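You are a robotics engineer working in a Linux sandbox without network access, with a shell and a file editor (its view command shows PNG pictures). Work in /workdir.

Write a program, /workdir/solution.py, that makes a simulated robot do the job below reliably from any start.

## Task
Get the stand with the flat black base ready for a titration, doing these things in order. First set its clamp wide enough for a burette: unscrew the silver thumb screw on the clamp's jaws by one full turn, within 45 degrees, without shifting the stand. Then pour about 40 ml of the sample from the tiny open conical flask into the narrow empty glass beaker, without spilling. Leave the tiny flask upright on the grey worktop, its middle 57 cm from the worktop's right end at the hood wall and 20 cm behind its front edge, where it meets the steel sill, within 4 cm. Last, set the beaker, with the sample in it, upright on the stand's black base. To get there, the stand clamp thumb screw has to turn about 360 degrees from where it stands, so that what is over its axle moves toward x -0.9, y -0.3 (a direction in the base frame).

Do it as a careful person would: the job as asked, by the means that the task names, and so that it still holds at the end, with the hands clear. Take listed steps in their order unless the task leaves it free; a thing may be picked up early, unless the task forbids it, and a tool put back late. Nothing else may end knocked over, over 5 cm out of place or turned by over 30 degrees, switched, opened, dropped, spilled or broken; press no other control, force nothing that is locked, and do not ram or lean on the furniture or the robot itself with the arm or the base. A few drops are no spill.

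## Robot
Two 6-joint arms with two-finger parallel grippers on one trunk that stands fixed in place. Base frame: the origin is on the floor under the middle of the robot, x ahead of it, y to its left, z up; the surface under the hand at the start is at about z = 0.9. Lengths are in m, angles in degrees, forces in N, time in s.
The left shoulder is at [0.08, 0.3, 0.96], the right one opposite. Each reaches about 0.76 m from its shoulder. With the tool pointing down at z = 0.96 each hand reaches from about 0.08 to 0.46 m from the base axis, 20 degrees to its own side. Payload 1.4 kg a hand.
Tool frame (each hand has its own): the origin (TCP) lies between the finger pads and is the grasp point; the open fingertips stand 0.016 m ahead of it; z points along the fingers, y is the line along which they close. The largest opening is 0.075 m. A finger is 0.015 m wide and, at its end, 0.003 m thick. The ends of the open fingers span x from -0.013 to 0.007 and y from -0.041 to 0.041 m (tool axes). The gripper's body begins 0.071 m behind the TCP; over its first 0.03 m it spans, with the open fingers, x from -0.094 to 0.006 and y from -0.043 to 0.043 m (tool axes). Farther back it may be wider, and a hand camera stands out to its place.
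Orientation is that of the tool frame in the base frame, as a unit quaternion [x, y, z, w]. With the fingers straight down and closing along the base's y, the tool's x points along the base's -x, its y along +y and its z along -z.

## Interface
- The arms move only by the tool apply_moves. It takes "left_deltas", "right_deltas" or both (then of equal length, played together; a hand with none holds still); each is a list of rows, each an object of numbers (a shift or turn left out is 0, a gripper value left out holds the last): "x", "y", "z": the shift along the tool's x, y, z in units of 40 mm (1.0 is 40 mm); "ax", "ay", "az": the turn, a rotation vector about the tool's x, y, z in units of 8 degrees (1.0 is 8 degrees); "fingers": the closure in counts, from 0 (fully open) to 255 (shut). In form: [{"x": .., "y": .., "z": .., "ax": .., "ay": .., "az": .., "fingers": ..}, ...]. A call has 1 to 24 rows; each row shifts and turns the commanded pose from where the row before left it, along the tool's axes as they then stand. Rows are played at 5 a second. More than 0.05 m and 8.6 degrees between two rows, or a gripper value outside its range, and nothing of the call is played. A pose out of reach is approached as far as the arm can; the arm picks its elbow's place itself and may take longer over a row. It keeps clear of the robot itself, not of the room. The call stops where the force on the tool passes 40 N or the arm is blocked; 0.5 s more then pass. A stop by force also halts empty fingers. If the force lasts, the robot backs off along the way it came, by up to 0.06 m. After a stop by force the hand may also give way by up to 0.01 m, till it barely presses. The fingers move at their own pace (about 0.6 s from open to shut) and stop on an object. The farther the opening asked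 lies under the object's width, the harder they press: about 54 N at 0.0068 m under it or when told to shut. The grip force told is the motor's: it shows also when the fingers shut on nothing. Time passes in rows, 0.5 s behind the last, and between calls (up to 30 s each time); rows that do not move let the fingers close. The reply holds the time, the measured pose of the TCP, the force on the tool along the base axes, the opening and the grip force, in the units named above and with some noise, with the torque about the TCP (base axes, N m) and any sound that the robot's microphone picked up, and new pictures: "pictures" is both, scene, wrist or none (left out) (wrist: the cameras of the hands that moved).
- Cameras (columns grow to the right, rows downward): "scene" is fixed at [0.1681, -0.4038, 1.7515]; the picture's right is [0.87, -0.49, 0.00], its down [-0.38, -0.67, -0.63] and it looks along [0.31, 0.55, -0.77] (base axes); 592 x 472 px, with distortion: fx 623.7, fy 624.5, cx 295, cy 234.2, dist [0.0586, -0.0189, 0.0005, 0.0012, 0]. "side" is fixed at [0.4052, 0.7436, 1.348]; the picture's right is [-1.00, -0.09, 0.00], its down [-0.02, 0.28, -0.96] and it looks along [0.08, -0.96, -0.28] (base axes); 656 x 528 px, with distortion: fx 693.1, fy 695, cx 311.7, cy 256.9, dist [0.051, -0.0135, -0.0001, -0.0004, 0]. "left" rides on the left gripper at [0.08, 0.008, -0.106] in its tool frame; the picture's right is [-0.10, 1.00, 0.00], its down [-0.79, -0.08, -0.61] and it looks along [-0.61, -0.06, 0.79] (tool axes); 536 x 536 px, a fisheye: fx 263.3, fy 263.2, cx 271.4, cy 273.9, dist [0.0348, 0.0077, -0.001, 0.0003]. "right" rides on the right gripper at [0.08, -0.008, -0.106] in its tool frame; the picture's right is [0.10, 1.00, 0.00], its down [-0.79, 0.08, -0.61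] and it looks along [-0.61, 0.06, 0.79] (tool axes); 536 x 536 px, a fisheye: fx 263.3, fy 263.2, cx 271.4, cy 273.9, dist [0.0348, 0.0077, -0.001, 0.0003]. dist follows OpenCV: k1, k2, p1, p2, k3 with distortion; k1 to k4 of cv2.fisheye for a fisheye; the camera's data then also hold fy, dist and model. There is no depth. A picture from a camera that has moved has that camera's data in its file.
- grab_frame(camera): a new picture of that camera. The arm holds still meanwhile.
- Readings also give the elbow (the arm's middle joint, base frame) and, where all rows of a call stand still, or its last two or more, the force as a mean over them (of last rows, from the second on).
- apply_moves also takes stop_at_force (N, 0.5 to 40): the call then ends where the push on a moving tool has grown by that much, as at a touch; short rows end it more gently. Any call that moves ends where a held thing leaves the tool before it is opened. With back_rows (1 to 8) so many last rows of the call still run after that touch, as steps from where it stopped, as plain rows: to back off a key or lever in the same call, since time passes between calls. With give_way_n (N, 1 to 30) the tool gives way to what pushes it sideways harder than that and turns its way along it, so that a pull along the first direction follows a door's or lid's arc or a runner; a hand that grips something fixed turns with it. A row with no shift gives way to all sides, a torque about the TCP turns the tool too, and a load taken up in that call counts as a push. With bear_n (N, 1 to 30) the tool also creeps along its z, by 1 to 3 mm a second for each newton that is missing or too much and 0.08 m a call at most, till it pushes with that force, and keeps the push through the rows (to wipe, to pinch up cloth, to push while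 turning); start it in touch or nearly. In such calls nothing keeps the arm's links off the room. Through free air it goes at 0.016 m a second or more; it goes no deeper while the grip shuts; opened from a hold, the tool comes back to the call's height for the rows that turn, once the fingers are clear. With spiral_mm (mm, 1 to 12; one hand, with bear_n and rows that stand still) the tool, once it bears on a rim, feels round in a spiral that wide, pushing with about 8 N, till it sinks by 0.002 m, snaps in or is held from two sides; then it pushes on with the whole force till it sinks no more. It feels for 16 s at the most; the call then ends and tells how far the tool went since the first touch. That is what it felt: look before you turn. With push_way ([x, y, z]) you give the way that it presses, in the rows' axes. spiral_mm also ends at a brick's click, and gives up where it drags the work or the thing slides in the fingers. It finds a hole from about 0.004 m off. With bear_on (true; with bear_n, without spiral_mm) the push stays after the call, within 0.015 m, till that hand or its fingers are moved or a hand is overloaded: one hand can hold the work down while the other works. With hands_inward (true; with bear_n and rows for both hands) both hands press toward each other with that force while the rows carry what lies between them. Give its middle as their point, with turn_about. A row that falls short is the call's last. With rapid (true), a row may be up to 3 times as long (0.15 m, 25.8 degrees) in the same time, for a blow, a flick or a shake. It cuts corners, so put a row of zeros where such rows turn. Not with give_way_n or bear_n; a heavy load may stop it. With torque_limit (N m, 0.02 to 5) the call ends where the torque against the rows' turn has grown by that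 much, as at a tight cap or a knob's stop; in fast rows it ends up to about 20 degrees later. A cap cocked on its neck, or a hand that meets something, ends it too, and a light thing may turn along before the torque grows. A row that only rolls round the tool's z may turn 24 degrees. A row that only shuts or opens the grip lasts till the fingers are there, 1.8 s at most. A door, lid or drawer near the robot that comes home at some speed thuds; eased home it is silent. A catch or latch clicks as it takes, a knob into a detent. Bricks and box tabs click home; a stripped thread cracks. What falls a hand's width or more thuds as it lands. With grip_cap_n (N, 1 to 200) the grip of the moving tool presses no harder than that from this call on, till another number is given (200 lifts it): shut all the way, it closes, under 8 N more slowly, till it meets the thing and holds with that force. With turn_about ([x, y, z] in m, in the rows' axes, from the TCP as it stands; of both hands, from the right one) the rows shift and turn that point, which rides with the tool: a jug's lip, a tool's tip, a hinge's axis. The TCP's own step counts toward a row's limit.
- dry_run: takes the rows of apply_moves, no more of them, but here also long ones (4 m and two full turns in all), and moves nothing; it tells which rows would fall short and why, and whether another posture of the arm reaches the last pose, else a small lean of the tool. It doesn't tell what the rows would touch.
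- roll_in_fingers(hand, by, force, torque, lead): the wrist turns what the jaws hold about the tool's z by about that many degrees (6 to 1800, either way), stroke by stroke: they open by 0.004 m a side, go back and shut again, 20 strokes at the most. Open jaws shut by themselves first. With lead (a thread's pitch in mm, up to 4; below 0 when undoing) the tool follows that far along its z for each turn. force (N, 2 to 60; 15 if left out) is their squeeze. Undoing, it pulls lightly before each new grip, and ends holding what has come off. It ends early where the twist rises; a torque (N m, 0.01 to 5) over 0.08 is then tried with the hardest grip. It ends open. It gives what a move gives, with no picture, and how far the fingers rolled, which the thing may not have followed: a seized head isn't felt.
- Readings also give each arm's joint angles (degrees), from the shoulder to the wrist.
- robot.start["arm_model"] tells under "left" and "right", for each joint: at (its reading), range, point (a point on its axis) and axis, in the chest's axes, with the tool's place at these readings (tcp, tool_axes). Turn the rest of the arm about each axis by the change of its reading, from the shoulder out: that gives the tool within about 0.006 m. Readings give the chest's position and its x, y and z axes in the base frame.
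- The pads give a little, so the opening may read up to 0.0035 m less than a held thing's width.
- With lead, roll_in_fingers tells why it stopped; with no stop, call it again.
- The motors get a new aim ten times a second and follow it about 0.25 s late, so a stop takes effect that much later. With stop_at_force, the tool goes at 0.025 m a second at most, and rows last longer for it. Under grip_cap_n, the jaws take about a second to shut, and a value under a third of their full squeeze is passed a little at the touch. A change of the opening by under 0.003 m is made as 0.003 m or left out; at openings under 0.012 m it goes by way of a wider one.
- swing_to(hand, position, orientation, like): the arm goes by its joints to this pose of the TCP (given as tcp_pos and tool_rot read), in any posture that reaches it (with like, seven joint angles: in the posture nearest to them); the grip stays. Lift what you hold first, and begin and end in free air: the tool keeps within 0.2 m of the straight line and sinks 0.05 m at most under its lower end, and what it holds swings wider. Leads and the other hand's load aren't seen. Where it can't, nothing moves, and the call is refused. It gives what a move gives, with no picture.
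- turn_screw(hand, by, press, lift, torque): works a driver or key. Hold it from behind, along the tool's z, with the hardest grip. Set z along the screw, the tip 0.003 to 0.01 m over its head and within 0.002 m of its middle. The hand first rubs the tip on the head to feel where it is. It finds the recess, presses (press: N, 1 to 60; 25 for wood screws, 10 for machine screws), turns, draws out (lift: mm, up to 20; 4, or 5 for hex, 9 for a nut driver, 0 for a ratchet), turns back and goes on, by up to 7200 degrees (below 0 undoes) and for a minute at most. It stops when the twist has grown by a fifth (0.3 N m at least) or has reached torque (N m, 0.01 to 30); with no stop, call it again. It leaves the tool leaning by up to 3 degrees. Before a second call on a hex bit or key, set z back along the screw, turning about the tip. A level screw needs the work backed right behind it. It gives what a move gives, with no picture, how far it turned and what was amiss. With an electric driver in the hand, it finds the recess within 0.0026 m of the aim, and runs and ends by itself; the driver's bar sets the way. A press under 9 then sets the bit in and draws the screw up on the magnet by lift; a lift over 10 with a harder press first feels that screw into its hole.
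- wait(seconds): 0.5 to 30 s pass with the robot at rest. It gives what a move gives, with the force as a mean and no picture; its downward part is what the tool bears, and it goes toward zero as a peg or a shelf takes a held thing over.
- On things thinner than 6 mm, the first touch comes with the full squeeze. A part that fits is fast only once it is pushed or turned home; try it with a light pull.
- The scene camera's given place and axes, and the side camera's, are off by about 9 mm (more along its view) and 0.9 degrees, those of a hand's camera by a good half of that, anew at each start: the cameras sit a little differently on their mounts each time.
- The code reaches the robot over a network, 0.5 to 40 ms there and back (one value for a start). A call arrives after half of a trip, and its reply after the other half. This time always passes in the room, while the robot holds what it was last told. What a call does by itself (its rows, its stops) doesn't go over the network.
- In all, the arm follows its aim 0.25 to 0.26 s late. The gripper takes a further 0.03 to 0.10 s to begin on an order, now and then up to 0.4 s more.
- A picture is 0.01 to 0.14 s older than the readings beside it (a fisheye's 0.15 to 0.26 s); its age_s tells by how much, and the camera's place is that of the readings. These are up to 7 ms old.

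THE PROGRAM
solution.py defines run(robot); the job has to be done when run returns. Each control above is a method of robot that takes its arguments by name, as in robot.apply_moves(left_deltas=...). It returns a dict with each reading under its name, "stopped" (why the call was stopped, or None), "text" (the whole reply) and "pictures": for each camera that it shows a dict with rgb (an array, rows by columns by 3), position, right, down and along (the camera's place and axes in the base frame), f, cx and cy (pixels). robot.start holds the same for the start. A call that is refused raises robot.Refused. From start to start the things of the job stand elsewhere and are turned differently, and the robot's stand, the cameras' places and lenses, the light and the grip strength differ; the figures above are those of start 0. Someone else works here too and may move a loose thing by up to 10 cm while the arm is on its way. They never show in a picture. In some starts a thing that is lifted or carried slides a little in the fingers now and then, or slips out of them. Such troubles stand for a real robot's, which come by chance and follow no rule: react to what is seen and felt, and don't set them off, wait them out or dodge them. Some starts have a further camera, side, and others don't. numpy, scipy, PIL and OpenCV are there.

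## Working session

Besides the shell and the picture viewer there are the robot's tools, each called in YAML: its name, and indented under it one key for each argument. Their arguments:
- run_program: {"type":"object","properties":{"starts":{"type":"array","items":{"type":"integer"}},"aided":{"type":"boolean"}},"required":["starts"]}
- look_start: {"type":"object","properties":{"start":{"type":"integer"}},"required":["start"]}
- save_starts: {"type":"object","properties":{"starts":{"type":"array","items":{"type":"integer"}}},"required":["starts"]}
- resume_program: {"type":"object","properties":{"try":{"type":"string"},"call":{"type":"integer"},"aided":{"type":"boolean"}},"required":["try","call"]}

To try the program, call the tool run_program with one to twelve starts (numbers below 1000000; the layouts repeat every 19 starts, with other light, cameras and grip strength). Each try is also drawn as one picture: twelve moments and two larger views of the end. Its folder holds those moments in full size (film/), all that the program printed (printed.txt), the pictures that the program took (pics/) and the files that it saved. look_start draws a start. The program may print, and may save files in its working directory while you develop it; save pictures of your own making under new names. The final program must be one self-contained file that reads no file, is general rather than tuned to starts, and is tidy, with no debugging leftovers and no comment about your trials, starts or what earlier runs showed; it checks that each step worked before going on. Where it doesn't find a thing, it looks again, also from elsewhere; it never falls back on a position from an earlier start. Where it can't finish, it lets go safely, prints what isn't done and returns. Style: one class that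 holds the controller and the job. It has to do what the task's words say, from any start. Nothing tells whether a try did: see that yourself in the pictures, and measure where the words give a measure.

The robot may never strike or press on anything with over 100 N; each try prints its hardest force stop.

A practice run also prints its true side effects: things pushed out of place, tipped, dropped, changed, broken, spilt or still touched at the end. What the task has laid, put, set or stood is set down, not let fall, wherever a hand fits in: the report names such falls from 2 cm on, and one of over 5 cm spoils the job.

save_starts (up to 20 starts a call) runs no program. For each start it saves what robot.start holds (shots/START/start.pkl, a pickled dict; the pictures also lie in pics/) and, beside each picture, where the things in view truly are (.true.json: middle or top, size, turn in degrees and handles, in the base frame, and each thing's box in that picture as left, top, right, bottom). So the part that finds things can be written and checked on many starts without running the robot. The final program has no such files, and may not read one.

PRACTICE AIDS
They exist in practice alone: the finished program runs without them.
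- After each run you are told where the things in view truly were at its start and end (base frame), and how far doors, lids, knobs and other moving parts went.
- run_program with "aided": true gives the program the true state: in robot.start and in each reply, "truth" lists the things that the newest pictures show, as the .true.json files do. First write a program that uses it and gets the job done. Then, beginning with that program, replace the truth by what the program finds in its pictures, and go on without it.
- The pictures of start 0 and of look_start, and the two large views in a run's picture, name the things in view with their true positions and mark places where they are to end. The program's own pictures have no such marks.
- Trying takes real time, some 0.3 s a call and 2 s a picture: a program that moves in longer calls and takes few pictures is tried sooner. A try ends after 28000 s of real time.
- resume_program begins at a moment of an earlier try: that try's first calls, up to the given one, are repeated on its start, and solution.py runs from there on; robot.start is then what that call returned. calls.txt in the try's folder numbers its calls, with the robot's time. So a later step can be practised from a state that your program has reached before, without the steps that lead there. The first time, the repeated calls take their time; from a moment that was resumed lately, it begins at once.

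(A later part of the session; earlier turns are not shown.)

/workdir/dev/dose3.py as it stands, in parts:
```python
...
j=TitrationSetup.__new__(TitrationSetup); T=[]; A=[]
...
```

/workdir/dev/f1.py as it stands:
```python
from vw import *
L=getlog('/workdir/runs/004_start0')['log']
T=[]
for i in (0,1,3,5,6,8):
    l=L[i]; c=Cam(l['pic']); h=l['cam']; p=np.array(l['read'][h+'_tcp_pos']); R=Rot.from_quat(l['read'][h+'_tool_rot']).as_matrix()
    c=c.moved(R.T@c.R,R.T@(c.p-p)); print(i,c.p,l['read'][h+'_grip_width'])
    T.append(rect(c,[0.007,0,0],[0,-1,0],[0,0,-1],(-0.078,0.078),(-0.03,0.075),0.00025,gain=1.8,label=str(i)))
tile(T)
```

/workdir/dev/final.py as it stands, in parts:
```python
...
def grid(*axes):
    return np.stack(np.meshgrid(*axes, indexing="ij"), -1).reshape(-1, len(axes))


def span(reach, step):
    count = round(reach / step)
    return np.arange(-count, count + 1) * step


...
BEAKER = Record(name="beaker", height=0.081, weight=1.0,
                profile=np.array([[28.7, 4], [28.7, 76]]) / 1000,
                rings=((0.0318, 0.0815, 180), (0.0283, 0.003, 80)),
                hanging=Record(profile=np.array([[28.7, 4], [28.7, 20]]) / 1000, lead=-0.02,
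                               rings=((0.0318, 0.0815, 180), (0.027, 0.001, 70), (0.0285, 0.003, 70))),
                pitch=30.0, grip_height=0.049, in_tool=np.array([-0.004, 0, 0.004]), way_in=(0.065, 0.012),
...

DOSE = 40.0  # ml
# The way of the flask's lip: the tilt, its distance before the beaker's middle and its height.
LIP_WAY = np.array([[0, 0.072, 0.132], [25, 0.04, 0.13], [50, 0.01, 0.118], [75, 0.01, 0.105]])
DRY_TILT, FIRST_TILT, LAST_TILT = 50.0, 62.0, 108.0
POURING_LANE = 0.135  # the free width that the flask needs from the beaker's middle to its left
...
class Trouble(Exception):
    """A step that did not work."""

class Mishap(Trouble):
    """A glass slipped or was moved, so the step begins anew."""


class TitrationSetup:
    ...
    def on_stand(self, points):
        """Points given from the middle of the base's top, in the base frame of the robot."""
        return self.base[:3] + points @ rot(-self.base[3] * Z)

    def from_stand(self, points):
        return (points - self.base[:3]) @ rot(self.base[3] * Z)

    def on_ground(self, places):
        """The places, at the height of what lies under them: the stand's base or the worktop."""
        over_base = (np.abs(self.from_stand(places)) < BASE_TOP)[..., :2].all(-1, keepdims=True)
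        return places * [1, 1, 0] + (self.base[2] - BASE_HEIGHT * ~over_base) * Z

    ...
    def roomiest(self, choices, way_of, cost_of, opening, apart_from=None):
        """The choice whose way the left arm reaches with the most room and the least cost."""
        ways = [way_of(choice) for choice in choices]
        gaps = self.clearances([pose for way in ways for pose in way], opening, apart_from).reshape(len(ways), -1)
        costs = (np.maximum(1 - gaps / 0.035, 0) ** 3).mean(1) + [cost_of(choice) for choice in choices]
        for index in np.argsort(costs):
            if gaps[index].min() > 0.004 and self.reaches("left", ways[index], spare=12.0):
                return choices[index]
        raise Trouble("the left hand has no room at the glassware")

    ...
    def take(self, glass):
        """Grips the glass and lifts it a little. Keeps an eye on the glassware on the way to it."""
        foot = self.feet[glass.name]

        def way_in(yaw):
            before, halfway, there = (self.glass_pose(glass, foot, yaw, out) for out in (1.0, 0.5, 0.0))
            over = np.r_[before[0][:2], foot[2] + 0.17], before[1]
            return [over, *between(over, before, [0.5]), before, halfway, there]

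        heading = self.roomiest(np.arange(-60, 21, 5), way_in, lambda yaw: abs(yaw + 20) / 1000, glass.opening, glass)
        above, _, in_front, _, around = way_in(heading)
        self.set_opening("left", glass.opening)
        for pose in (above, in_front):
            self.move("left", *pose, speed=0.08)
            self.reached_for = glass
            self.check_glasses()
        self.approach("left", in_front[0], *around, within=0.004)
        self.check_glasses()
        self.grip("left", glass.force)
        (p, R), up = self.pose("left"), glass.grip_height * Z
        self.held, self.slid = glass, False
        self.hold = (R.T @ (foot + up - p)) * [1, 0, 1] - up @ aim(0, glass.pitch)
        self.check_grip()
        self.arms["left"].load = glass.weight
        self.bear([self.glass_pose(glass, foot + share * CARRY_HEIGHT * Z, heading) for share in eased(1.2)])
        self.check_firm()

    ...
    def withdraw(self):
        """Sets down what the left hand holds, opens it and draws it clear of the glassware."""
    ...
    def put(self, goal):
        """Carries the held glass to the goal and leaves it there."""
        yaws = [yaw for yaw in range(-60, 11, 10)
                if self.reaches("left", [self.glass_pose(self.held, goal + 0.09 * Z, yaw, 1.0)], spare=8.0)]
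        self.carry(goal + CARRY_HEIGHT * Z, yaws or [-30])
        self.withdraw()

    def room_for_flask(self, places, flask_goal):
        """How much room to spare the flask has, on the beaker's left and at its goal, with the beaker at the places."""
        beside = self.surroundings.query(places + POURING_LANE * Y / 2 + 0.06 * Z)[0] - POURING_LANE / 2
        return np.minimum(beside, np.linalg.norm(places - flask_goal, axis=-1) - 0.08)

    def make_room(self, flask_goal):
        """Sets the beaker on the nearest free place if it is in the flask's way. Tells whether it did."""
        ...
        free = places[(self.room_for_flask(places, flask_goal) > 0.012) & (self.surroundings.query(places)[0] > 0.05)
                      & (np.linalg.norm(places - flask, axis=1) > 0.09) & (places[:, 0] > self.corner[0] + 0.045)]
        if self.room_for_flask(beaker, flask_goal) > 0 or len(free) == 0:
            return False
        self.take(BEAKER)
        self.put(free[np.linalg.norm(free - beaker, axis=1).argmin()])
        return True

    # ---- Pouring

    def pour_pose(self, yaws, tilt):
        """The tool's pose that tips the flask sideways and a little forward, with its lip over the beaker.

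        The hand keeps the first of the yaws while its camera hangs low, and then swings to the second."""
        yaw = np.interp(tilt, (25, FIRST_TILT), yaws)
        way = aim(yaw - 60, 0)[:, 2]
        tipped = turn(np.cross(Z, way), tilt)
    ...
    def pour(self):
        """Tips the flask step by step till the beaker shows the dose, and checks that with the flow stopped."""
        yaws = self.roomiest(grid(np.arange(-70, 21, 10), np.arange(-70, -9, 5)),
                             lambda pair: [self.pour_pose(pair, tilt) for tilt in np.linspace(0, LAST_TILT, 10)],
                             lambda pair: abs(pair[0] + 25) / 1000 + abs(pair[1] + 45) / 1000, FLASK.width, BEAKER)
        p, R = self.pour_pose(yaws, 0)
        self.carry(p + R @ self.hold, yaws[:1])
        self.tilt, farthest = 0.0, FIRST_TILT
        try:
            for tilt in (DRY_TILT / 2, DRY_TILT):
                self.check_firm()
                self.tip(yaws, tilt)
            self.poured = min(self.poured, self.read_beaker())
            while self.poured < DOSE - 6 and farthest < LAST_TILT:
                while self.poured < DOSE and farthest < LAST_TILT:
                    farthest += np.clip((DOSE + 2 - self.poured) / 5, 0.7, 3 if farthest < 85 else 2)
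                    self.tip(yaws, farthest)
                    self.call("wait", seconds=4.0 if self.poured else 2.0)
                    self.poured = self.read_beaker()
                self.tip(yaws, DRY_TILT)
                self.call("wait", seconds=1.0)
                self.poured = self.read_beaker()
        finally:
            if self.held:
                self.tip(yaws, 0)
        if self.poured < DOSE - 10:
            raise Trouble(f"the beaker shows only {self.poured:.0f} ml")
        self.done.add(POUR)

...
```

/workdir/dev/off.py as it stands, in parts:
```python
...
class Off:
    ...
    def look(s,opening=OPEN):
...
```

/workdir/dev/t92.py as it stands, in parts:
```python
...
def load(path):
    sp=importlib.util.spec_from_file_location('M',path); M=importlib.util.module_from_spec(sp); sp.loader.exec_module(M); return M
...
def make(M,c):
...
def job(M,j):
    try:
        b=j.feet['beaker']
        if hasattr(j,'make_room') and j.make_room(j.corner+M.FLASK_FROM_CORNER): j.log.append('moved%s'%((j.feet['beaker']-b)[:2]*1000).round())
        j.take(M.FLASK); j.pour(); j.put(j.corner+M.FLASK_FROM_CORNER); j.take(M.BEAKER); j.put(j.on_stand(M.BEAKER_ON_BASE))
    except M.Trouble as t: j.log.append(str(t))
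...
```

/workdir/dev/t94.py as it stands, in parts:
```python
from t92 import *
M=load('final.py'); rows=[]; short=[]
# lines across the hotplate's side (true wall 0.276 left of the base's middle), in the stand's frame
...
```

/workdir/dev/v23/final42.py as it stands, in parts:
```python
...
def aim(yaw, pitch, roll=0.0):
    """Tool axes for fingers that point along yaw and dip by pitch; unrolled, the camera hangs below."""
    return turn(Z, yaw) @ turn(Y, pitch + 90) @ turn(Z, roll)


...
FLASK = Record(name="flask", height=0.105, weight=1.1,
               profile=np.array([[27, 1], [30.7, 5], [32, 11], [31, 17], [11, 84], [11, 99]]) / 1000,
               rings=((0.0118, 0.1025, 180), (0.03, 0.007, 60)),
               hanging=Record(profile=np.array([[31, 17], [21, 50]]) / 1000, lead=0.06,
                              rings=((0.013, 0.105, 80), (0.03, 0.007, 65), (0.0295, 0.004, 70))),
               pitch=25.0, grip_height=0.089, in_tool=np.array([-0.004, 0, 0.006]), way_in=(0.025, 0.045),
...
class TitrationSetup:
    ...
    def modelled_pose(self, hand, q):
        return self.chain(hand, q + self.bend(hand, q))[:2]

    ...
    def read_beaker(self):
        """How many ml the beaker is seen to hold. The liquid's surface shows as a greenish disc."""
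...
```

```bash
cd /workdir/dev; export OMP_NUM_THREADS=1; cat > t112.py <<'E'
# the pour's readings of unaided runs, replayed from their pictures: tilt:ml
from off import *
S=pickle.load(open('/workdir/shots/262/start.pkl','rb'))
for g in sorted(sum([glob.glob(f'gc/{a}*') for a in sys.argv[1:]],[])):
    n=os.path.basename(g)[:-4]; c=pickle.load(open(g,'rb')); o=Off(n,S); j=o.j
    j.arms=c['arms']; j.base=c['base']; j.feet=c['feet']; j.calibrated=True; o.files=[f for f in o.files if 'left' in f][11:]; o.q['left']=c['q']; out=[]
    while o.n<len(o.files):
        v=o.look(0.025); R=j.modelled_pose('left',v.q)[1]; tilt=np.degrees(np.arccos((R@aim(0,FLASK.pitch).T)[2,2]))
        if tilt>40:
            j.check_firm=lambda:v; j.least_likeness=0; out.append('%.0f:%.0f'%(tilt,j.read_beaker()))
    print(n[-3:],' '.join(x for x,y in zip(out,out[1:]+['x']) if not(x.endswith(':0') and y.endswith(':0'))),flush=True)
E
python3 t112.py 041 039 > p0.txt & python3 t112.py 038 034 > p1.txt; wait; cat p1.txt p0.txt; python3 dose3.py 034 038 039 2>&1 | cut -c1-60
```

```text
241 90:0 92:23 94:26 96:34 98:33 99:39 101:43 50:46
242 89:0 92:24 93:28 96:40 97:38 98:42 99:44 50:42
243 89:0 92:29 94:35 96:36 97:35 98:40 100:43 100:42 101:44 50:46
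244 88:0 89:16 91:20 94:25 95:36 97:35 99:42 50:40
246 87:0 89:15 92:24 94:28 96:38 97:41 98:41 99:39 99:42 50:42
247 89:0 91:25 93:28 96:37 97:36 99:41 100:43 101:44 50:46
248 89:0 92:28 93:32 95:34 98:37 99:43 100:43 50:43
249 88:0 90:18 91:26 94:38 96:32 97:35 99:41 100:40 100:42 102:50 50:48
250 89:0 91:21 94:28 96:37 97:34 99:38 99:39 50:41
251 92:0 93:28 95:34 97:41 98:38 100:38 101:41 102:44 50:42
252 87:0 89:21 91:25 93:37 95:38 96:38 97:40 98:41 50:40
253 88:0 90:22 92:32 93:37 95:42 50:38
254 90:0 91:22 93:30 95:28 97:38 98:38 100:0 102:50 50:47
255 90:0 91:26 93:30 96:38 97:37 99:39 99:41 50:43
256 90:0 92:30 94:32 96:35 98:42 98:35 99:40 50:39
257 87:0 89:12 91:20 94:32 96:29 97:35 99:36 101:38 102:44 50:42
258 89:0 91:23 94:27 96:32 97:40 98:39 100:40 51:40
259 89:0 91:20 94:27 95:37 97:38 99:39 100:44 102:48 51:46
260 87:0 90:18 91:22 94:34 95:36 97:37 98:39 99:42 100:45 50:45
261 87:0 90:22 92:30 94:34 95:37 96:38 97:37 50:40
262 
263 89:0 91:24 94:32 95:37 96:37 97:38 98:41 99:44 50:40
264 89:0 92:23 94:31 95:39 96:42 97:38 98:40 50:40
265 89:0 91:27 93:34 95:37 96:38 97:39 98:42 99:43 50:38
266 89:0 91:32 93:32 95:42 96:38 97:40 98:41 50:40
267 89:0 91:24 94:30 95:32 98:36 99:40 50:42
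268 90:0 92:18 93:25 95:34 98:35 99:38 100:44 50:42
269 90:0 92:30 93:28 96:37 97:39 98:40 98:42 50:41
270 89:0 91:25 93:26 95:25 97:34 50:38
271 89:0 92:26 93:33 96:40 96:38 98:41 50:36
272 90:0 91:28 94:33 95:32 96:38 98:39 98:38 50:38
277 87:0 89:24 92:33 93:34 95:32 96:38 97:43 98:38 98:40 50:44
280 87:0 90:17 91:24 93:32 95:38 97:38 98:40 50:38
281 90:0 92:26 94:34 95:38 96:37 98:40 99:34 50:38
283 90:0 92:27 94:30 95:39 96:35 97:37 98:40 51:41
284 90:0 91:27 94:33 95:35 97:37 98:42 98:26 50:36
287 90:0 92:25 94:32 95:40 97:38 97:37 98:36 100:40 100:40 101:44 50:44
289 88:0 90:24 92:25 93:34 95:32 97:38 98:38 99:40 50:43
291 89:0 92:30 94:32 96:37 97:38 98:38 99:42 50:40
292 85:0 87:12 89:22 92:28 93:32 95:38 96:37 97:40 98:41 50:44
293 89:0 92:27 93:28 95:37 97:36 97:38 99:40 50:39
298 90:0 91:27 93:32 96:34 97:40 98:43 99:42 50:40
300 88:0 90:23 92:35 93:32 95:38 96:40 50:35
/workdir/dev/dose3.py:15: RuntimeWarning: Mean of empty slic
  g=np.nanmean(sample(v.grey,project(v,foot+ring+hs[:,None,N
241 told 43 end [44. 43. 46.] median 43.7
242 told 41 end [51. 46. 46.] median 46.5
243 told 44 end [47. 48. 47.] median 47.5
244 told 39 end [46. 42. 42.] median 42.5
245 told None end [41. 16. 52.] median 40.7
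246 told 41 end [62. 44. 42.] median 43.7
247 told 43 end [43. 45. 47.] median 44.7
248 told 40 end [43. 42. 42.] median 42.2
249 told 45 end [47. 51. 47.] median 47.5
250 told 40 end [42. 42. 43.] median 42.2
251 told 42 end [49. 45. 47.] median 46.7
252 told 41 end [39. 43. 46.] median 43.5
253 told 37 end [38. 37. 39.] median 38.5
254 told 45 end [46. 45. 44.] median 45.2
255 told 42 end [44. 43. 42.] median 42.7
256 told 40 end [39. 39. 42.] median 39.0
257 told 43 end [46. 44. 44.] median 44.5
258 told 40 end [64. 43. 46.] median 46.0
259 told 45 end [46. 47. 48.] median 46.7
260 told 43 end [46. 40. 45.] median 45.5
261 told 38 end [49. 42. 39.] median 42.5
262 told None end [39. 66. 65.] median 65.0
263 told 41 end [50. 44. 46.] median 46.5
264 told 38 end [56. 41. 44.] median 44.0
265 told 42 end [64. 44. 44.] median 43.7
266 told 40 end [38. 37. 42.] median 37.7
267 told 44 end [41. 42. 43.] median 42.0
268 told 39 end [45. 42. 43.] median 43.5
269 told 38 end [45. 41. 44.] median 44.0
270 told 40 end [43. 41. 40.] median 41.0
271 told 38 end [39. 39. 38.] median 39.0
272 told 41 end [40. 41. 41.] median 41.2
mean 44.1 sd 4.6 min 37.7 max 65.0
```

```bash
cd /workdir/dev; export OMP_NUM_THREADS=1; python3 dose3.py 034 038 039 041 2>/dev/null > o2.txt; python3 - <<'E'
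import numpy as np,re
end={int(l.split()[0]):float(l.split()[-1]) for l in open('o2.txt') if 'told' in l and 'None' not in l}
seq={int(l.split()[0]):[tuple(map(float,x.split(':'))) for x in l.split()[1:-1]] for f in('p0.txt','p1.txt') for l in open(f) if len(l.split())>3}
ks=[k for k in seq if k in end]; t=np.array([seq[k][-1][0] for k in ks]); e=np.array([end[k] for k in ks]); print('slope',np.polyfit(t,e,1),'resid',np.std(e-np.polyval(np.polyfit(t,e,1),t)))
for slope in (1.2,1.8):
  for T in (35,36,37,38,39,40):
    v=[end[k]-slope*(seq[k][-1][0]-next((a for a,b in seq[k] if b>=T),seq[k][-1][0])) for k in ks]; print(slope,T,'mean %.1f sd %.1f min %.0f max %.0f'%(np.mean(v),np.std(v),min(v),max(v)))
E
```

```text
slope [  1.06198111 -61.86731825] resid 1.9627467175067856
1.2 35 mean 39.3 sd 2.1 min 34 max 43
1.2 36 mean 39.6 sd 2.0 min 34 max 43
1.2 37 mean 39.9 sd 2.2 min 34 max 44
1.2 38 mean 40.6 sd 2.2 min 34 max 44
1.2 39 mean 41.8 sd 2.3 min 34 max 45
1.2 40 mean 42.1 sd 2.3 min 34 max 45
1.8 35 mean 37.2 sd 2.5 min 32 max 41
1.8 36 mean 37.7 sd 2.4 min 32 max 42
1.8 37 mean 38.2 sd 2.7 min 32 max 43
1.8 38 mean 39.2 sd 2.6 min 32 max 43
1.8 39 mean 41.0 sd 2.6 min 32 max 45
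1.8 40 mean 41.4 sd 2.6 min 32 max 45
```

```bash
cd /workdir/dev; export OMP_NUM_THREADS=1; python3 - <<'E'
s=open('final.py').read()
s=s.replace('''DOSE = 40.0  # ml
''','''DOSE = 40.0  # ml
OVERRUN = 2.5  # ml that the last tilt and the after-flow add
''')
s=s.replace('''                while self.poured < DOSE and farthest < LAST_TILT:
                    farthest += np.clip((DOSE + 2 - self.poured) / 5, 0.7, 3 if farthest < 85 else 2)''','''                while self.poured < DOSE - OVERRUN and farthest < LAST_TILT:
                    farthest += np.clip((DOSE - self.poured) / 5, 0.7, 3 if farthest < 85 else 2)''')
open('final.py','w').write(s)
E
cat > t113.py <<'E'
# plans with the beaker moved by up to 10 cm
import sys,glob,pickle,numpy as np,t92
M=t92.load(sys.argv[1]); rng=np.random.default_rng(int(sys.argv[2])); N=int(sys.argv[3])
for n in sys.argv[4:]:
    c=pickle.load(open(glob.glob(f'gc/*{n}.pkl')[0],'rb')); j0=t92.make(M,c); k=0
    while k<N:
        a=rng.uniform(0,2*np.pi); b=c['feet']['beaker']+rng.uniform(0.04,0.1)*np.array([np.cos(a),np.sin(a),0]); P=j0.from_stand(b)
        if np.linalg.norm(b-c['feet']['flask'])<0.075 or P[1]>0.276-0.04 or (P[1]<0.064+0.036 and abs(P[0])<0.13) or b[0]<j0.corner[0]+0.03: continue
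        k+=1; j=j0; j.q=c['q']; j.feet=dict(c['feet'],beaker=b); j.log=[]; j.true=1; j.held=j.reached_for=None; j.poured=j.tilt=0
        t92.job(M,j); bad=any(len(x)>20 for x in j.log)
        print('BAD' if bad else 'ok ',n,'flask',(j.from_stand(c['feet']['flask'])[:2]*1000).round(),'beaker',(P[:2]*1000).round(),' '.join(j.log),flush=True)
E
timeout 560 python3 t113.py final.py 1 22 300 271 > p0.txt & timeout 560 python3 t113.py final.py 2 22 272 280 > p1.txt; wait; cat p0.txt p1.txt | grep -c ok; cat p0.txt p1.txt | grep BAD; cat p0.txt p1.txt | grep ok | awk '{m=99; for(i=8;i<=NF;i++) if($i ~ /^[0-9]+$/ && $i<m) m=$i; if(m<12) print}'
```

```text
74
BAD 300 flask [  3. 218.] beaker [-79. 234.] the left hand has no room at the glassware
BAD 271 flask [-65. 213.] beaker [  6. 183.] the left hand has no room at the glassware
BAD 271 flask [-65. 213.] beaker [ 14. 168.] the left hand has no room at the glassware
BAD 271 flask [-65. 213.] beaker [ 10. 153.] the left hand has no room at the glassware
BAD 271 flask [-65. 213.] beaker [ 12. 155.] the left hand has no room at the glassware
BAD 272 flask [  1. 227.] beaker [-52. 173.]  12 the left hand has no room at the glassware
BAD 272 flask [  1. 227.] beaker [-54. 173.]  12 the left hand has no room at the glassware
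BAD 272 flask [  1. 227.] beaker [-70. 201.]  15 the left hand has no room at the glassware
BAD 272 flask [  1. 227.] beaker [-90. 213.]  12 the left hand has no room at the glassware
BAD 280 flask [-48. 223.] beaker [ 52. 176.] the left hand has no room at the glassware
BAD 280 flask [-48. 223.] beaker [ 76. 131.]  24 the left hand has no room at the glassware
BAD 280 flask [-48. 223.] beaker [ 19. 161.] the left hand has no room at the glassware
BAD 280 flask [-48. 223.] beaker [ 27. 177.] the left hand has no room at the glassware
BAD 280 flask [-48. 223.] beaker [ 30. 161.] the left hand has no room at the glassware
ok  300 flask [  3. 218.] beaker [-82. 221.]  11  27 moved[  -0. -100.]  21  32  22  18  35  20
ok  271 flask [-65. 213.] beaker [ 10. 147.]   8  22 moved[ -0. -30.]  20  23  23  24  30  18
ok  271 flask [-65. 213.] beaker [-35. 139.]  20  18  18   7  38  20
ok  272 flask [  1. 227.] beaker [-28. 153.]  10  10  12   8  30  20
ok  280 flask [-48. 223.] beaker [ 56. 158.]  10  26 moved[-70. -30.]  18  29  24  21  35  19
ok  280 flask [-48. 223.] beaker [ 52. 158.]   9  24 moved[-60. -40.]  18  27  17  25  32  19
ok  280 flask [-48. 223.] beaker [ 31. 156.]   6  25 moved[-40. -40.]  18  28  17  26  31  19
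ok  280 flask [-48. 223.] beaker [ 45. 159.]   9  25 moved[-60. -30.]  18  27  24  21  36  19
```

```bash
cd /workdir/dev; export OMP_NUM_THREADS=1; cat p0.txt p1.txt | grep BAD > bad.txt; cat > t114.py <<'E'
import sys,glob,pickle,re,numpy as np,t92,traceback
M=t92.load(sys.argv[1]); J={}
for l in open(sys.argv[2]):
    n=l.split()[1]; P=np.array([float(x) for x in re.findall(r'beaker \[(.*?)\]',l)[0].split()]+[0])/1000
    c=pickle.load(open(glob.glob(f'gc/*{n}.pkl')[0],'rb')); j=J[n]=J.get(n) or t92.make(M,c)
    j.q=c['q']; j.feet=dict(c['feet'],beaker=j.on_ground(j.on_stand(P))); j.log=[]; j.choice=[]; j.true=1; j.held=j.reached_for=None; j.poured=j.tilt=0; g=j.corner+M.FLASK_FROM_CORNER
    try:
        for _ in range(4):
            if not j.make_room(g): break
            j.log.append('moved to %s %s'%tuple((j.from_stand(v)[:2]*1000).round() for v in j.feet.values()))
        j.take(M.FLASK); j.pour(); j.put(g); j.take(M.BEAKER); j.put(j.on_stand(M.BEAKER_ON_BASE)); r='ok'
    except M.Trouble as t: r='BAD '+'/'.join(f.name for f in traceback.extract_tb(t.__traceback__)[1:-1])
    print(n,(P[:2]*1000).round(),r,' '.join(j.log),j.choice[:1],flush=True)
E
python3 t114.py final.py bad.txt > p0.txt & sed 's/np.arange(-60, 21, 5), way_in/np.arange(-60, 51, 5), way_in/; s/for yaw in range(-60, 11, 10)/for yaw in range(-60, 41, 10)/' final.py > f1.py; python3 t114.py f1.py bad.txt > p1.txt; wait; cat p0.txt; echo; cat p1.txt
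```

```text
300 [-79. 234.] BAD make_room/take/roomiest  []
271 [  6. 183.] BAD make_room/take/roomiest  []
271 [ 14. 168.] BAD make_room/take/roomiest  []
271 [ 10. 153.] BAD make_room/take/roomiest  []
271 [ 12. 155.] BAD make_room/take/roomiest  []
272 [-52. 173.] BAD pour/roomiest  12 [np.int64(20)]
272 [-54. 173.] BAD pour/roomiest  12 [np.int64(15)]
272 [-70. 201.] ok  25  20 moved to [  1. 227.] [-70. 121.]  15  28  14  18  34  20 [np.int64(5)]
272 [-90. 213.] BAD pour/roomiest  12 [np.int64(-10)]
280 [ 52. 176.] BAD make_room/take/roomiest  []
280 [ 76. 131.] BAD make_room/put/carry/roomiest  24 [np.int64(0)]
280 [ 19. 161.] BAD make_room/take/roomiest  []
280 [ 27. 177.] BAD make_room/take/roomiest  []
280 [ 30. 161.] BAD make_room/take/roomiest  []

300 [-79. 234.] BAD make_room/take/roomiest  []
271 [  6. 183.] BAD make_room/take/roomiest  []
271 [ 14. 168.] ok  12  26 moved to [-65. 213.] [-17. 129.]  20  30  22  18  40  20 [np.int64(40)]
271 [ 10. 153.] ok  14  27 moved to [-65. 213.] [ -1. 123.]  20  30  23  23  37  20 [np.int64(30)]
271 [ 12. 155.] ok  13  29 moved to [-65. 213.] [ -9. 125.]  20  32  23  24  40  20 [np.int64(35)]
272 [-52. 173.] BAD pour/roomiest  13 [np.int64(25)]
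272 [-54. 173.] BAD pour/roomiest  12 [np.int64(15)]
272 [-70. 201.] ok  25  20 moved to [  1. 227.] [-70. 121.]  15  28  14  18  34  20 [np.int64(5)]
272 [-90. 213.] BAD pour/roomiest  12 [np.int64(-10)]
280 [ 52. 176.] BAD make_room/take/roomiest  []
280 [ 76. 131.] BAD make_room/put/carry/roomiest  24 [np.int64(0)]
280 [ 19. 161.] BAD make_room/take/roomiest  []
280 [ 27. 177.] BAD make_room/take/roomiest  []
280 [ 30. 161.] BAD make_room/take/roomiest  []
```

```bash
cd /workdir/dev; export OMP_NUM_THREADS=1; python3 - <<'E'
s=open('final.py').read()
a=s.index('    def room_for_flask('); b=s.index('    # ---- Pouring')
s=s[:a]+'''    def set_aside(self, glass, room_at):
        """Takes the glass to a near, free place where room_at tells of more room. Tells whether there was one."""
        foot, other = self.feet[glass.name], self.feet[(FLASK if glass is BEAKER else BEAKER).name]
        places = self.on_ground(foot + grid(span(0.15, 0.005), span(0.15, 0.005), [0]))
        room = np.min([room_at(places), self.surroundings.query(places)[0] - 0.04,
                       np.linalg.norm(places - other, axis=1) - 0.08, places[:, 0] - self.corner[0] - 0.035], 0)
        costs = np.linalg.norm(places - foot, axis=1) + places[:, 0] / 2  # the hand gets best at the front
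        best = (np.minimum(room, 0.012) - costs / 20).argmax()
        if room[best] < room_at(foot) + 0.008:
            return False
        self.take(glass)
        self.put(places[best])
        return True

    def make_room(self, flask_goal):
        """Moves the beaker if it is in the flask's way, or first the flask if that bars it. Tells whether it did."""
        beaker = self.feet[BEAKER.name]

        def room_for_flask(places):
            beside = self.surroundings.query(places + POURING_LANE * Y / 2 + 0.06 * Z)[0] - POURING_LANE / 2
            return np.minimum(beside, np.linalg.norm(places - flask_goal, axis=-1) - 0.08)

        def room_for_hand(places):
            return np.minimum(np.linalg.norm(places - beaker, axis=-1) - 0.14, beaker[0] + 0.03 - places[..., 0])

        try:
            return room_for_flask(beaker) < 0 and self.set_aside(BEAKER, room_for_flask)
        except NoRoom:
            return not self.held and self.set_aside(FLASK, room_for_hand)

'''+s[b:]
s=s.replace('''class Mishap(Trouble):''','''class NoRoom(Trouble):
    """The hand cannot get where it should without touching something."""


class Mishap(Trouble):''')
s=s.replace('raise Trouble("the left hand has no room at the glassware")','raise NoRoom("the left hand has no room at the glassware")')
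s=s.replace('np.arange(-60, 21, 5), way_in','np.arange(-60, 41, 5), way_in').replace('for yaw in range(-60, 11, 10)','for yaw in range(-60, 31, 10)')
open('final.py','w').write(s)
E
python3 t114.py final.py bad.txt
```

```text
300 [-79. 234.] BAD pour/roomiest  19  20 moved to [-44. 101.] [-79. 234.]  30 [np.int64(10)]
271 [  6. 183.] ok  20  23 moved to [-92.  93.] [  6. 183.]  16  16 moved to [-92.  93.] [ -0. 123.]  40  30  24  23  37  20 [np.int64(-20)]
271 [ 14. 168.] ok  12  26 moved to [-65. 213.] [-17. 129.]  20  30  22  18  40  20 [np.int64(40)]
271 [ 10. 153.] ok  14  27 moved to [-65. 213.] [-15. 128.]  20  31  22  19  40  20 [np.int64(30)]
271 [ 12. 155.] ok  13  26 moved to [-65. 213.] [-18. 131.]  20  28  22  16  40  20 [np.int64(35)]
272 [-52. 173.] ok  25  23 moved to [  1. 227.] [-72. 118.]  15  31  14  18  33  20 [np.int64(10)]
272 [-54. 173.] ok  24  24 moved to [  1. 227.] [-69. 118.]  15  31  14  18  33  20 [np.int64(5)]
272 [-70. 201.] ok  25  20 moved to [  1. 227.] [-70. 121.]  15  28  14  18  34  20 [np.int64(5)]
272 [-90. 213.] ok  16  30 moved to [  1. 227.] [-70. 118.]  15  31  14  18  33  20 [np.int64(5)]
280 [ 52. 176.] BAD pour/roomiest  18  19 moved to [-88. 221.] [ 52. 176.]  18 [np.int64(-10)]
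280 [ 76. 131.] ok  24  27 moved to [-48. 223.] [ -9. 122.]  18  27  24  22  32  19 [np.int64(0)]
280 [ 19. 161.] ok  18  11 moved to [-98. 236.] [ 19. 161.]  29  29 moved to [-98. 236.] [-14. 124.]  13  28  21  22  36  19 [np.int64(-10)]
280 [ 27. 177.] ok  18  25 moved to [-92. 101.] [ 27. 177.]  16  10 moved to [-92. 101.] [  0. 116.]  40  21  21  23  26  19 [np.int64(-10)]
280 [ 30. 161.] ok  18  18 moved to [-98. 226.] [ 30. 161.]  16  28 moved to [-98. 226.] [-13. 129.]  18  25  22  17  35  19 [np.int64(-10)]
```

```bash
cd /workdir/dev; export OMP_NUM_THREADS=1; python3 - <<'E'
s=open('final.py').read()
s=s.replace('''            return not self.held and self.set_aside(FLASK, room_for_hand)
''','''            self.withdraw()
            return self.set_aside(FLASK, room_for_hand)
''')
open('final.py','w').write(s)
s=open('t92.py').read()
s=s.replace("""        if hasattr(j,'make_room') and j.make_room(j.corner+M.FLASK_FROM_CORNER): j.log.append('moved%s'%((j.feet['beaker']-b)[:2]*1000).round())""",
"""        for _ in range(4):
            if not j.make_room(j.corner+M.FLASK_FROM_CORNER): break
            j.log.append('moved%s'%((j.feet['beaker']-b)[:2]*1000).round())""")
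open('t92.py','w').write(s)
E
(python3 t92.py final.py 0 1 2 3 4 5 6 7 8 > p0.txt 2>&1; python3 t113.py final.py 5 15 281 252 > g0.txt) & (python3 t92.py final.py 9 10 11 12 13 14 15 16 17 18 > p1.txt 2>&1; python3 t113.py final.py 6 15 291 215 > g1.txt); wait; cat p0.txt p1.txt | wc -l; cat p0.txt p1.txt | grep -E "moved|room|Err"; cat p0.txt p1.txt | awk '{m=99; for(i=6;i<=NF;i++) if($i ~ /^[0-9]+$/ && $i<m) m=$i; if(m<15) print}' | grep -v moved; cat g0.txt g1.txt | grep -c ok;  cat g0.txt g1.txt | grep BAD
```

```text
75
 5 214 wall 21 |  22  26 moved[ 10. -15.]  20  28  21  23  34  20
 5 252 wall 22 |  22  25 moved[ 10. -15.]  22  29  22  24  34  20
 5 271 wall 21 |  15  26 moved[ 10. -15.]  20  29  23  24  34  20
 6 215 wall  1 |  40  38 moved[ 15. -25.]  17  32  15  18  35  20
 6 253 wall  0 |  40  40 moved[ 10. -25.]  17  32  17  17  38  20
 6 272 wall  0 |  40  34 moved[ 15. -30.]  15  31  14  18  33  20
 6 291 wall  0 |  40  38 moved[ 15. -25.]  19  30  17  18  35  20
15 205 wall  1 |  40  36 moved[ 15. -40.]  21  33  21  21  33  21
15 224 wall  3 |  40  38 moved[ 15. -35.]  20  32  24  26  35  21
15 243 wall  3 |  40  39 moved[ 15. -35.]  22  31  23  18  36  21
15 262 wall  2 |  40  39 moved[ 15. -35.]  20  31  22  18  36  21
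15 281 wall  3 |  40  39 moved[ 15. -35.]  19  31  22  18  36  21
15 300 wall  2 |  40  40 moved[ 15. -35.]  20  30  22  18  36  20
14 204 wall 14 |  20  19  22  12  40  19
59
BAD 281 flask [  4. 217.] beaker [-82. 234.]  18  24 moved[0. 0.]  31 the left hand has no room at the glassware
```

```bash
cd /workdir/dev; awk 'length>120' final.py; cp final.py v23/final43.py; cp final.py ../solution.py; python3 -m pyflakes final.py 2>&1 | head
```

```text
python3.13: No module named pyflakes
```

run_program:
  starts: [301,302,303,304,305,306,307,308,318,328,329,357]

```text
start 301: the program ran to its end; ended at 798 s after 500 calls; force stops 0; side effects: none; picture: runs/043_start301/film.png
truly, at the start (base frame, m): stand clamp thumb screw middle [0.607, -0.092, 1.11], turned to 0.0 degrees (shut 0.0, open 720.0); tiny conical flask middle [0.55, 0.151, 0.953], turned 49.0 degrees; narrow beaker middle [0.545, 0.05, 0.941], turned -84.0 degrees; hood worktop middle [0.775, 0.905, 0.885], turned -90.0 degrees; retort stand base top [0.567, -0.087, 0.919], turned -90.0 degrees; spare hose middle [0.477, -0.26, 0.892]; heat knob middle [0.479, 0.335, 0.966], turned to 0.0 degrees (shut 0.0, open 270.0); stir knob middle [0.479, 0.24, 0.966], turned to 90.0 degrees (shut 0.0, open 270.0); pliers middle [0.521, -0.341, 0.907], turned 173.0 degrees; pliers handle middle [0.507, -0.368, 0.907], turned to -0.0 degrees (shut 0.0, open 24.0); hotplate power switch middle [0.549, 0.208, 0.929], turned to 11.0 degrees (shut -11.0, open 11.0); white wipe middle [0.542, -0.436, 0.901], its own corners [[0.486, -0.409, 0.901], [0.489, -0.409, 0.902], [0.598, -0.412, 0.902], [0.595, -0.412, 0.901]], 55% lying open; hotplate stirrer middle [0.563, 0.288,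 1.15], turned -90.0 degrees; cold water valve middle [0.33, -0.501, 1.135], turned to 180.0 degrees (shut 0.0, open 180.0); filter flask middle [0.63, -0.321, 0.975], turned -90.0 degrees; vacuum hose middle [0.366, -0.581, 0.706]
truly, at the end (base frame, m): stand clamp thumb screw middle [0.606, -0.093, 1.11], turned to 356.1 degrees (shut 0.0, open 720.0); tiny conical flask middle [0.657, 0.103, 0.953], turned 58.0 degrees; narrow beaker middle [0.552, -0.082, 0.961], turned -103.0 degrees; hood worktop middle [0.775, 0.905, 0.885], turned -90.0 degrees; retort stand base top [0.567, -0.088, 0.919], turned -90.0 degrees; cold water valve middle [0.33, -0.501, 1.135], turned to 180.0 degrees (shut 0.0, open 180.0); air valve middle [0.33, -0.501, 1.209], turned to -0.0 degrees (shut 0.0, open 180.0); nitrogen valve middle [0.33, -0.501, 1.279], turned to -0.0 degrees (shut 0.0, open 180.0); pump plug middle [0.341, -0.505, 0.985], turned -117.0 degrees; heat knob middle [0.479, 0.335, 0.966], turned to 0.0 degrees (shut 0.0, open 270.0); stir knob middle [0.479, 0.24, 0.966], turned to 90.0 degrees (shut 0.0, open 270.0); spare hose middle [0.477, -0.26, 0.892]; pliers handle middle [0.507, -0.368, 0.907], turned to -0.0 degrees (shut 0.0, open 24.0); pliers middle [0.521, -0.341, 0.907], turned 173.0 degrees; large flask middle [0.598, 0.29, 1.101], turned -104.0 degrees; thermometer middle [0.598, 0.286, 1.166], turned -135.0 degrees
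truly, parts that move: stand clamp thumb screw turns from 0 (shut) to 720 (open) degrees: 0 at the start, 0 to 356.1 on the way, 356.1 at the end; heat knob turns from 0 (shut) to 270 (open) degrees: 0 at the start, 0 to 0 on the way, 0 at the end; stir knob turns from 0 (shut) to 270 (open) degrees: 90 at the start, 90 to 90 on the way, 90 at the end; pliers handle turns from 0 (shut) to 24 (open) degrees: -0 at the start, -0 to -0 on the way, -0 at the end; hotplate power switch turns from -11 (shut) to 11 (open) degrees: 11 at the start, 11 to 11 on the way, 11 at the end; cold water valve turns from 0 (shut) to 180 (open) degrees: 180 at the start, 180 to 180 on the way, 180 at the end; air valve turns from 0 (shut) to 180 (open) degrees: -0 at the start, -0 to -0 on the way, -0 at the end; nitrogen valve turns from 0 (shut) to 180 (open) degrees: -0 at the start, -0 to -0 on the way, -0 at the end
Beginning the step anew, since the beaker is not where it was.
Done; the beaker shows about 37 ml.

start 302: the program ran to its end; ended at 621 s after 387 calls; force stops 0; side effects: none; picture: runs/043_start302/film.png
truly, at the start (base frame, m): stand clamp thumb screw middle [0.557, -0.092, 1.11], turned to 0.0 degrees (shut 0.0, open 720.0); tiny conical flask middle [0.5, 0.162, 0.953], turned 173.0 degrees; narrow beaker middle [0.442, 0.062, 0.941], turned -109.0 degrees; hood worktop middle [0.725, 0.905, 0.885], turned -90.0 degrees; retort stand base top [0.517, -0.087, 0.919], turned -90.0 degrees; pliers middle [0.471, -0.341, 0.907], turned 173.0 degrees; spare hose middle [0.427, -0.26, 0.892]; pliers handle middle [0.457, -0.368, 0.907], turned to -0.0 degrees (shut 0.0, open 24.0); funnel adaptor middle [0.58, -0.329, 1.059],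 turned -90.0 degrees; filter flask middle [0.58, -0.321, 0.975], turned -90.0 degrees; funnel clamp middle [0.58, -0.366, 1.09], turned -90.0 degrees; white wipe middle [0.492, -0.436, 0.901], its own corners [[0.436, -0.409, 0.901], [0.439, -0.409, 0.902], [0.548, -0.412, 0.902], [0.545, -0.412, 0.901]], 55% lying open; filter funnel middle [0.58, -0.322, 1.167], turned -62.0 degrees; pump plug middle [0.291, -0.505, 0.985], turned -117.0 degrees; heat knob middle [0.429, 0.335, 0.966], turned to 0.0 degrees (shut 0.0, open 270.0); cold water valve middle [0.28, -0.501, 1.135], turned to 180.0 degrees (shut 0.0, open 180.0)
truly, at the end (base frame, m): stand clamp thumb screw middle [0.557, -0.092, 1.11], turned to 356.2 degrees (shut 0.0, open 720.0); tiny conical flask middle [0.607, 0.099, 0.953], turned 168.0 degrees; narrow beaker middle [0.502, -0.085, 0.961], turned -109.0 degrees; hood worktop middle [0.725, 0.905, 0.885], turned -90.0 degrees; retort stand base top [0.517, -0.087, 0.919], turned -90.0 degrees; cold water valve middle [0.28, -0.501, 1.135], turned to 180.0 degrees (shut 0.0, open 180.0); air valve middle [0.28, -0.501, 1.209], turned to -0.0 degrees (shut 0.0, open 180.0); heat knob middle [0.429, 0.335, 0.966], turned to 0.0 degrees (shut 0.0, open 270.0); stir knob middle [0.429, 0.24, 0.966], turned to 90.0 degrees (shut 0.0, open 270.0); nitrogen valve middle [0.28, -0.501, 1.279], turned to -0.0 degrees (shut 0.0, open 180.0); pump plug middle [0.291, -0.505, 0.985], turned -117.0 degrees; spare hose middle [0.427, -0.26, 0.892]; pliers middle [0.471, -0.341, 0.907], turned 173.0 degrees; large flask middle [0.548, 0.29, 1.101], turned -104.0 degrees; pliers handle middle [0.457, -0.368, 0.907], turned to -0.0 degrees (shut 0.0, open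 24.0); thermometer middle [0.548, 0.286, 1.166], turned -135.0 degrees
truly, parts that move: stand clamp thumb screw turns from 0 (shut) to 720 (open) degrees: 0 at the start, 0 to 356.2 on the way, 356.2 at the end; pliers handle turns from 0 (shut) to 24 (open) degrees: -0 at the start, -0 to -0 on the way, -0 at the end; heat knob turns from 0 (shut) to 270 (open) degrees: 0 at the start, 0 to 0 on the way, 0 at the end; cold water valve turns from 0 (shut) to 180 (open) degrees: 180 at the start, 180 to 180 on the way, 180 at the end; air valve turns from 0 (shut) to 180 (open) degrees: -0 at the start, -0 to -0 on the way, -0 at the end; stir knob turns from 0 (shut) to 270 (open) degrees: 90 at the start, 90 to 90 on the way, 90 at the end; stand clamp jaw turns from 0 (shut) to 55 (open) degrees: 0.1 at the start, 0.1 to 0.1 on the way, 0.1 at the end; hotplate power switch turns from -11 (shut) to 11 (open) degrees: 11 at the start, 11 to 11 on the way, 11 at the end
Done; the beaker shows about 38 ml.

start 303: the program ran to its end; ended at 599 s after 371 calls; force stops 0; side effects: none; picture: runs/043_start303/film.png
truly, at the start (base frame, m): stand clamp thumb screw middle [0.557, -0.092, 1.11], turned to 0.0 degrees (shut 0.0, open 720.0); tiny conical flask middle [0.478, 0.146, 0.953], turned -14.0 degrees; narrow beaker middle [0.469, 0.056, 0.941], turned -99.0 degrees; hood worktop middle [0.725, 0.905, 0.885], turned -90.0 degrees; retort stand base top [0.517, -0.087, 0.919], turned -90.0 degrees; pliers middle [0.471, -0.341, 0.907], turned 173.0 degrees; spare hose middle [0.427, -0.26, 0.892]; pliers handle middle [0.457, -0.368, 0.907], turned to -0.0 degrees (shut 0.0, open 24.0); funnel adaptor middle [0.58, -0.329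, 1.059], turned -90.0 degrees; filter flask middle [0.58, -0.321, 0.975], turned -90.0 degrees; funnel clamp middle [0.58, -0.366, 1.09], turned -90.0 degrees; white wipe middle [0.492, -0.436, 0.901], its own corners [[0.436, -0.409, 0.901], [0.439, -0.409, 0.902], [0.548, -0.412, 0.902], [0.545, -0.412, 0.901]], 55% lying open; filter funnel middle [0.58, -0.322, 1.167], turned -62.0 degrees; pump plug middle [0.291, -0.505, 0.985], turned -117.0 degrees; spout cap middle [0.615, -0.414, 1.032], turned -172.0 degrees; heat knob middle [0.429, 0.335, 0.966], turned to 0.0 degrees (shut 0.0, open 270.0)
truly, at the end (base frame, m): stand clamp thumb screw middle [0.557, -0.092, 1.11], turned to 352.8 degrees (shut 0.0, open 720.0); tiny conical flask middle [0.603, 0.108, 0.953], turned -18.0 degrees; narrow beaker middle [0.505, -0.081, 0.961], turned -99.0 degrees; hood worktop middle [0.725, 0.905, 0.885], turned -90.0 degrees; retort stand base top [0.517, -0.087, 0.919], turned -90.0 degrees; cold water valve middle [0.28, -0.501, 1.135], turned to 180.0 degrees (shut 0.0, open 180.0); air valve middle [0.28, -0.501, 1.209], turned to -0.0 degrees (shut 0.0, open 180.0); heat knob middle [0.429, 0.335, 0.966], turned to 0.0 degrees (shut 0.0, open 270.0); nitrogen valve middle [0.28, -0.501, 1.279], turned to -0.0 degrees (shut 0.0, open 180.0); pump plug middle [0.291, -0.505, 0.985], turned -117.0 degrees; stir knob middle [0.429, 0.24, 0.966], turned to 90.0 degrees (shut 0.0, open 270.0); spare hose middle [0.427, -0.26, 0.892]; pliers middle [0.471, -0.341, 0.907], turned 173.0 degrees; pliers handle middle [0.457, -0.368, 0.907], turned to -0.0 degrees (shut 0.0, open 24.0); large flask middle [0.548, 0.29, 1.101], turned -104.0 degrees; thermometer middle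 [0.548, 0.286, 1.166], turned -135.0 degrees
truly, parts that move: stand clamp thumb screw turns from 0 (shut) to 720 (open) degrees: 0 at the start, 0 to 352.8 on the way, 352.8 at the end; pliers handle turns from 0 (shut) to 24 (open) degrees: -0 at the start, -0 to -0 on the way, -0 at the end; heat knob turns from 0 (shut) to 270 (open) degrees: 0 at the start, 0 to 0 on the way, 0 at the end; cold water valve turns from 0 (shut) to 180 (open) degrees: 180 at the start, 180 to 180 on the way, 180 at the end; air valve turns from 0 (shut) to 180 (open) degrees: -0 at the start, -0 to -0 on the way, -0 at the end; stir knob turns from 0 (shut) to 270 (open) degrees: 90 at the start, 90 to 90 on the way, 90 at the end; stand clamp jaw turns from 0 (shut) to 55 (open) degrees: 0.1 at the start, 0.1 to 0.1 on the way, 0.1 at the end; hotplate power switch turns from -11 (shut) to 11 (open) degrees: 11 at the start, 11 to 11 on the way, 11 at the end
Done; the beaker shows about 34 ml.

start 304: the program ran to its end; ended at 625 s after 378 calls; force stops 0; side effects: none; picture: runs/043_start304/film.png
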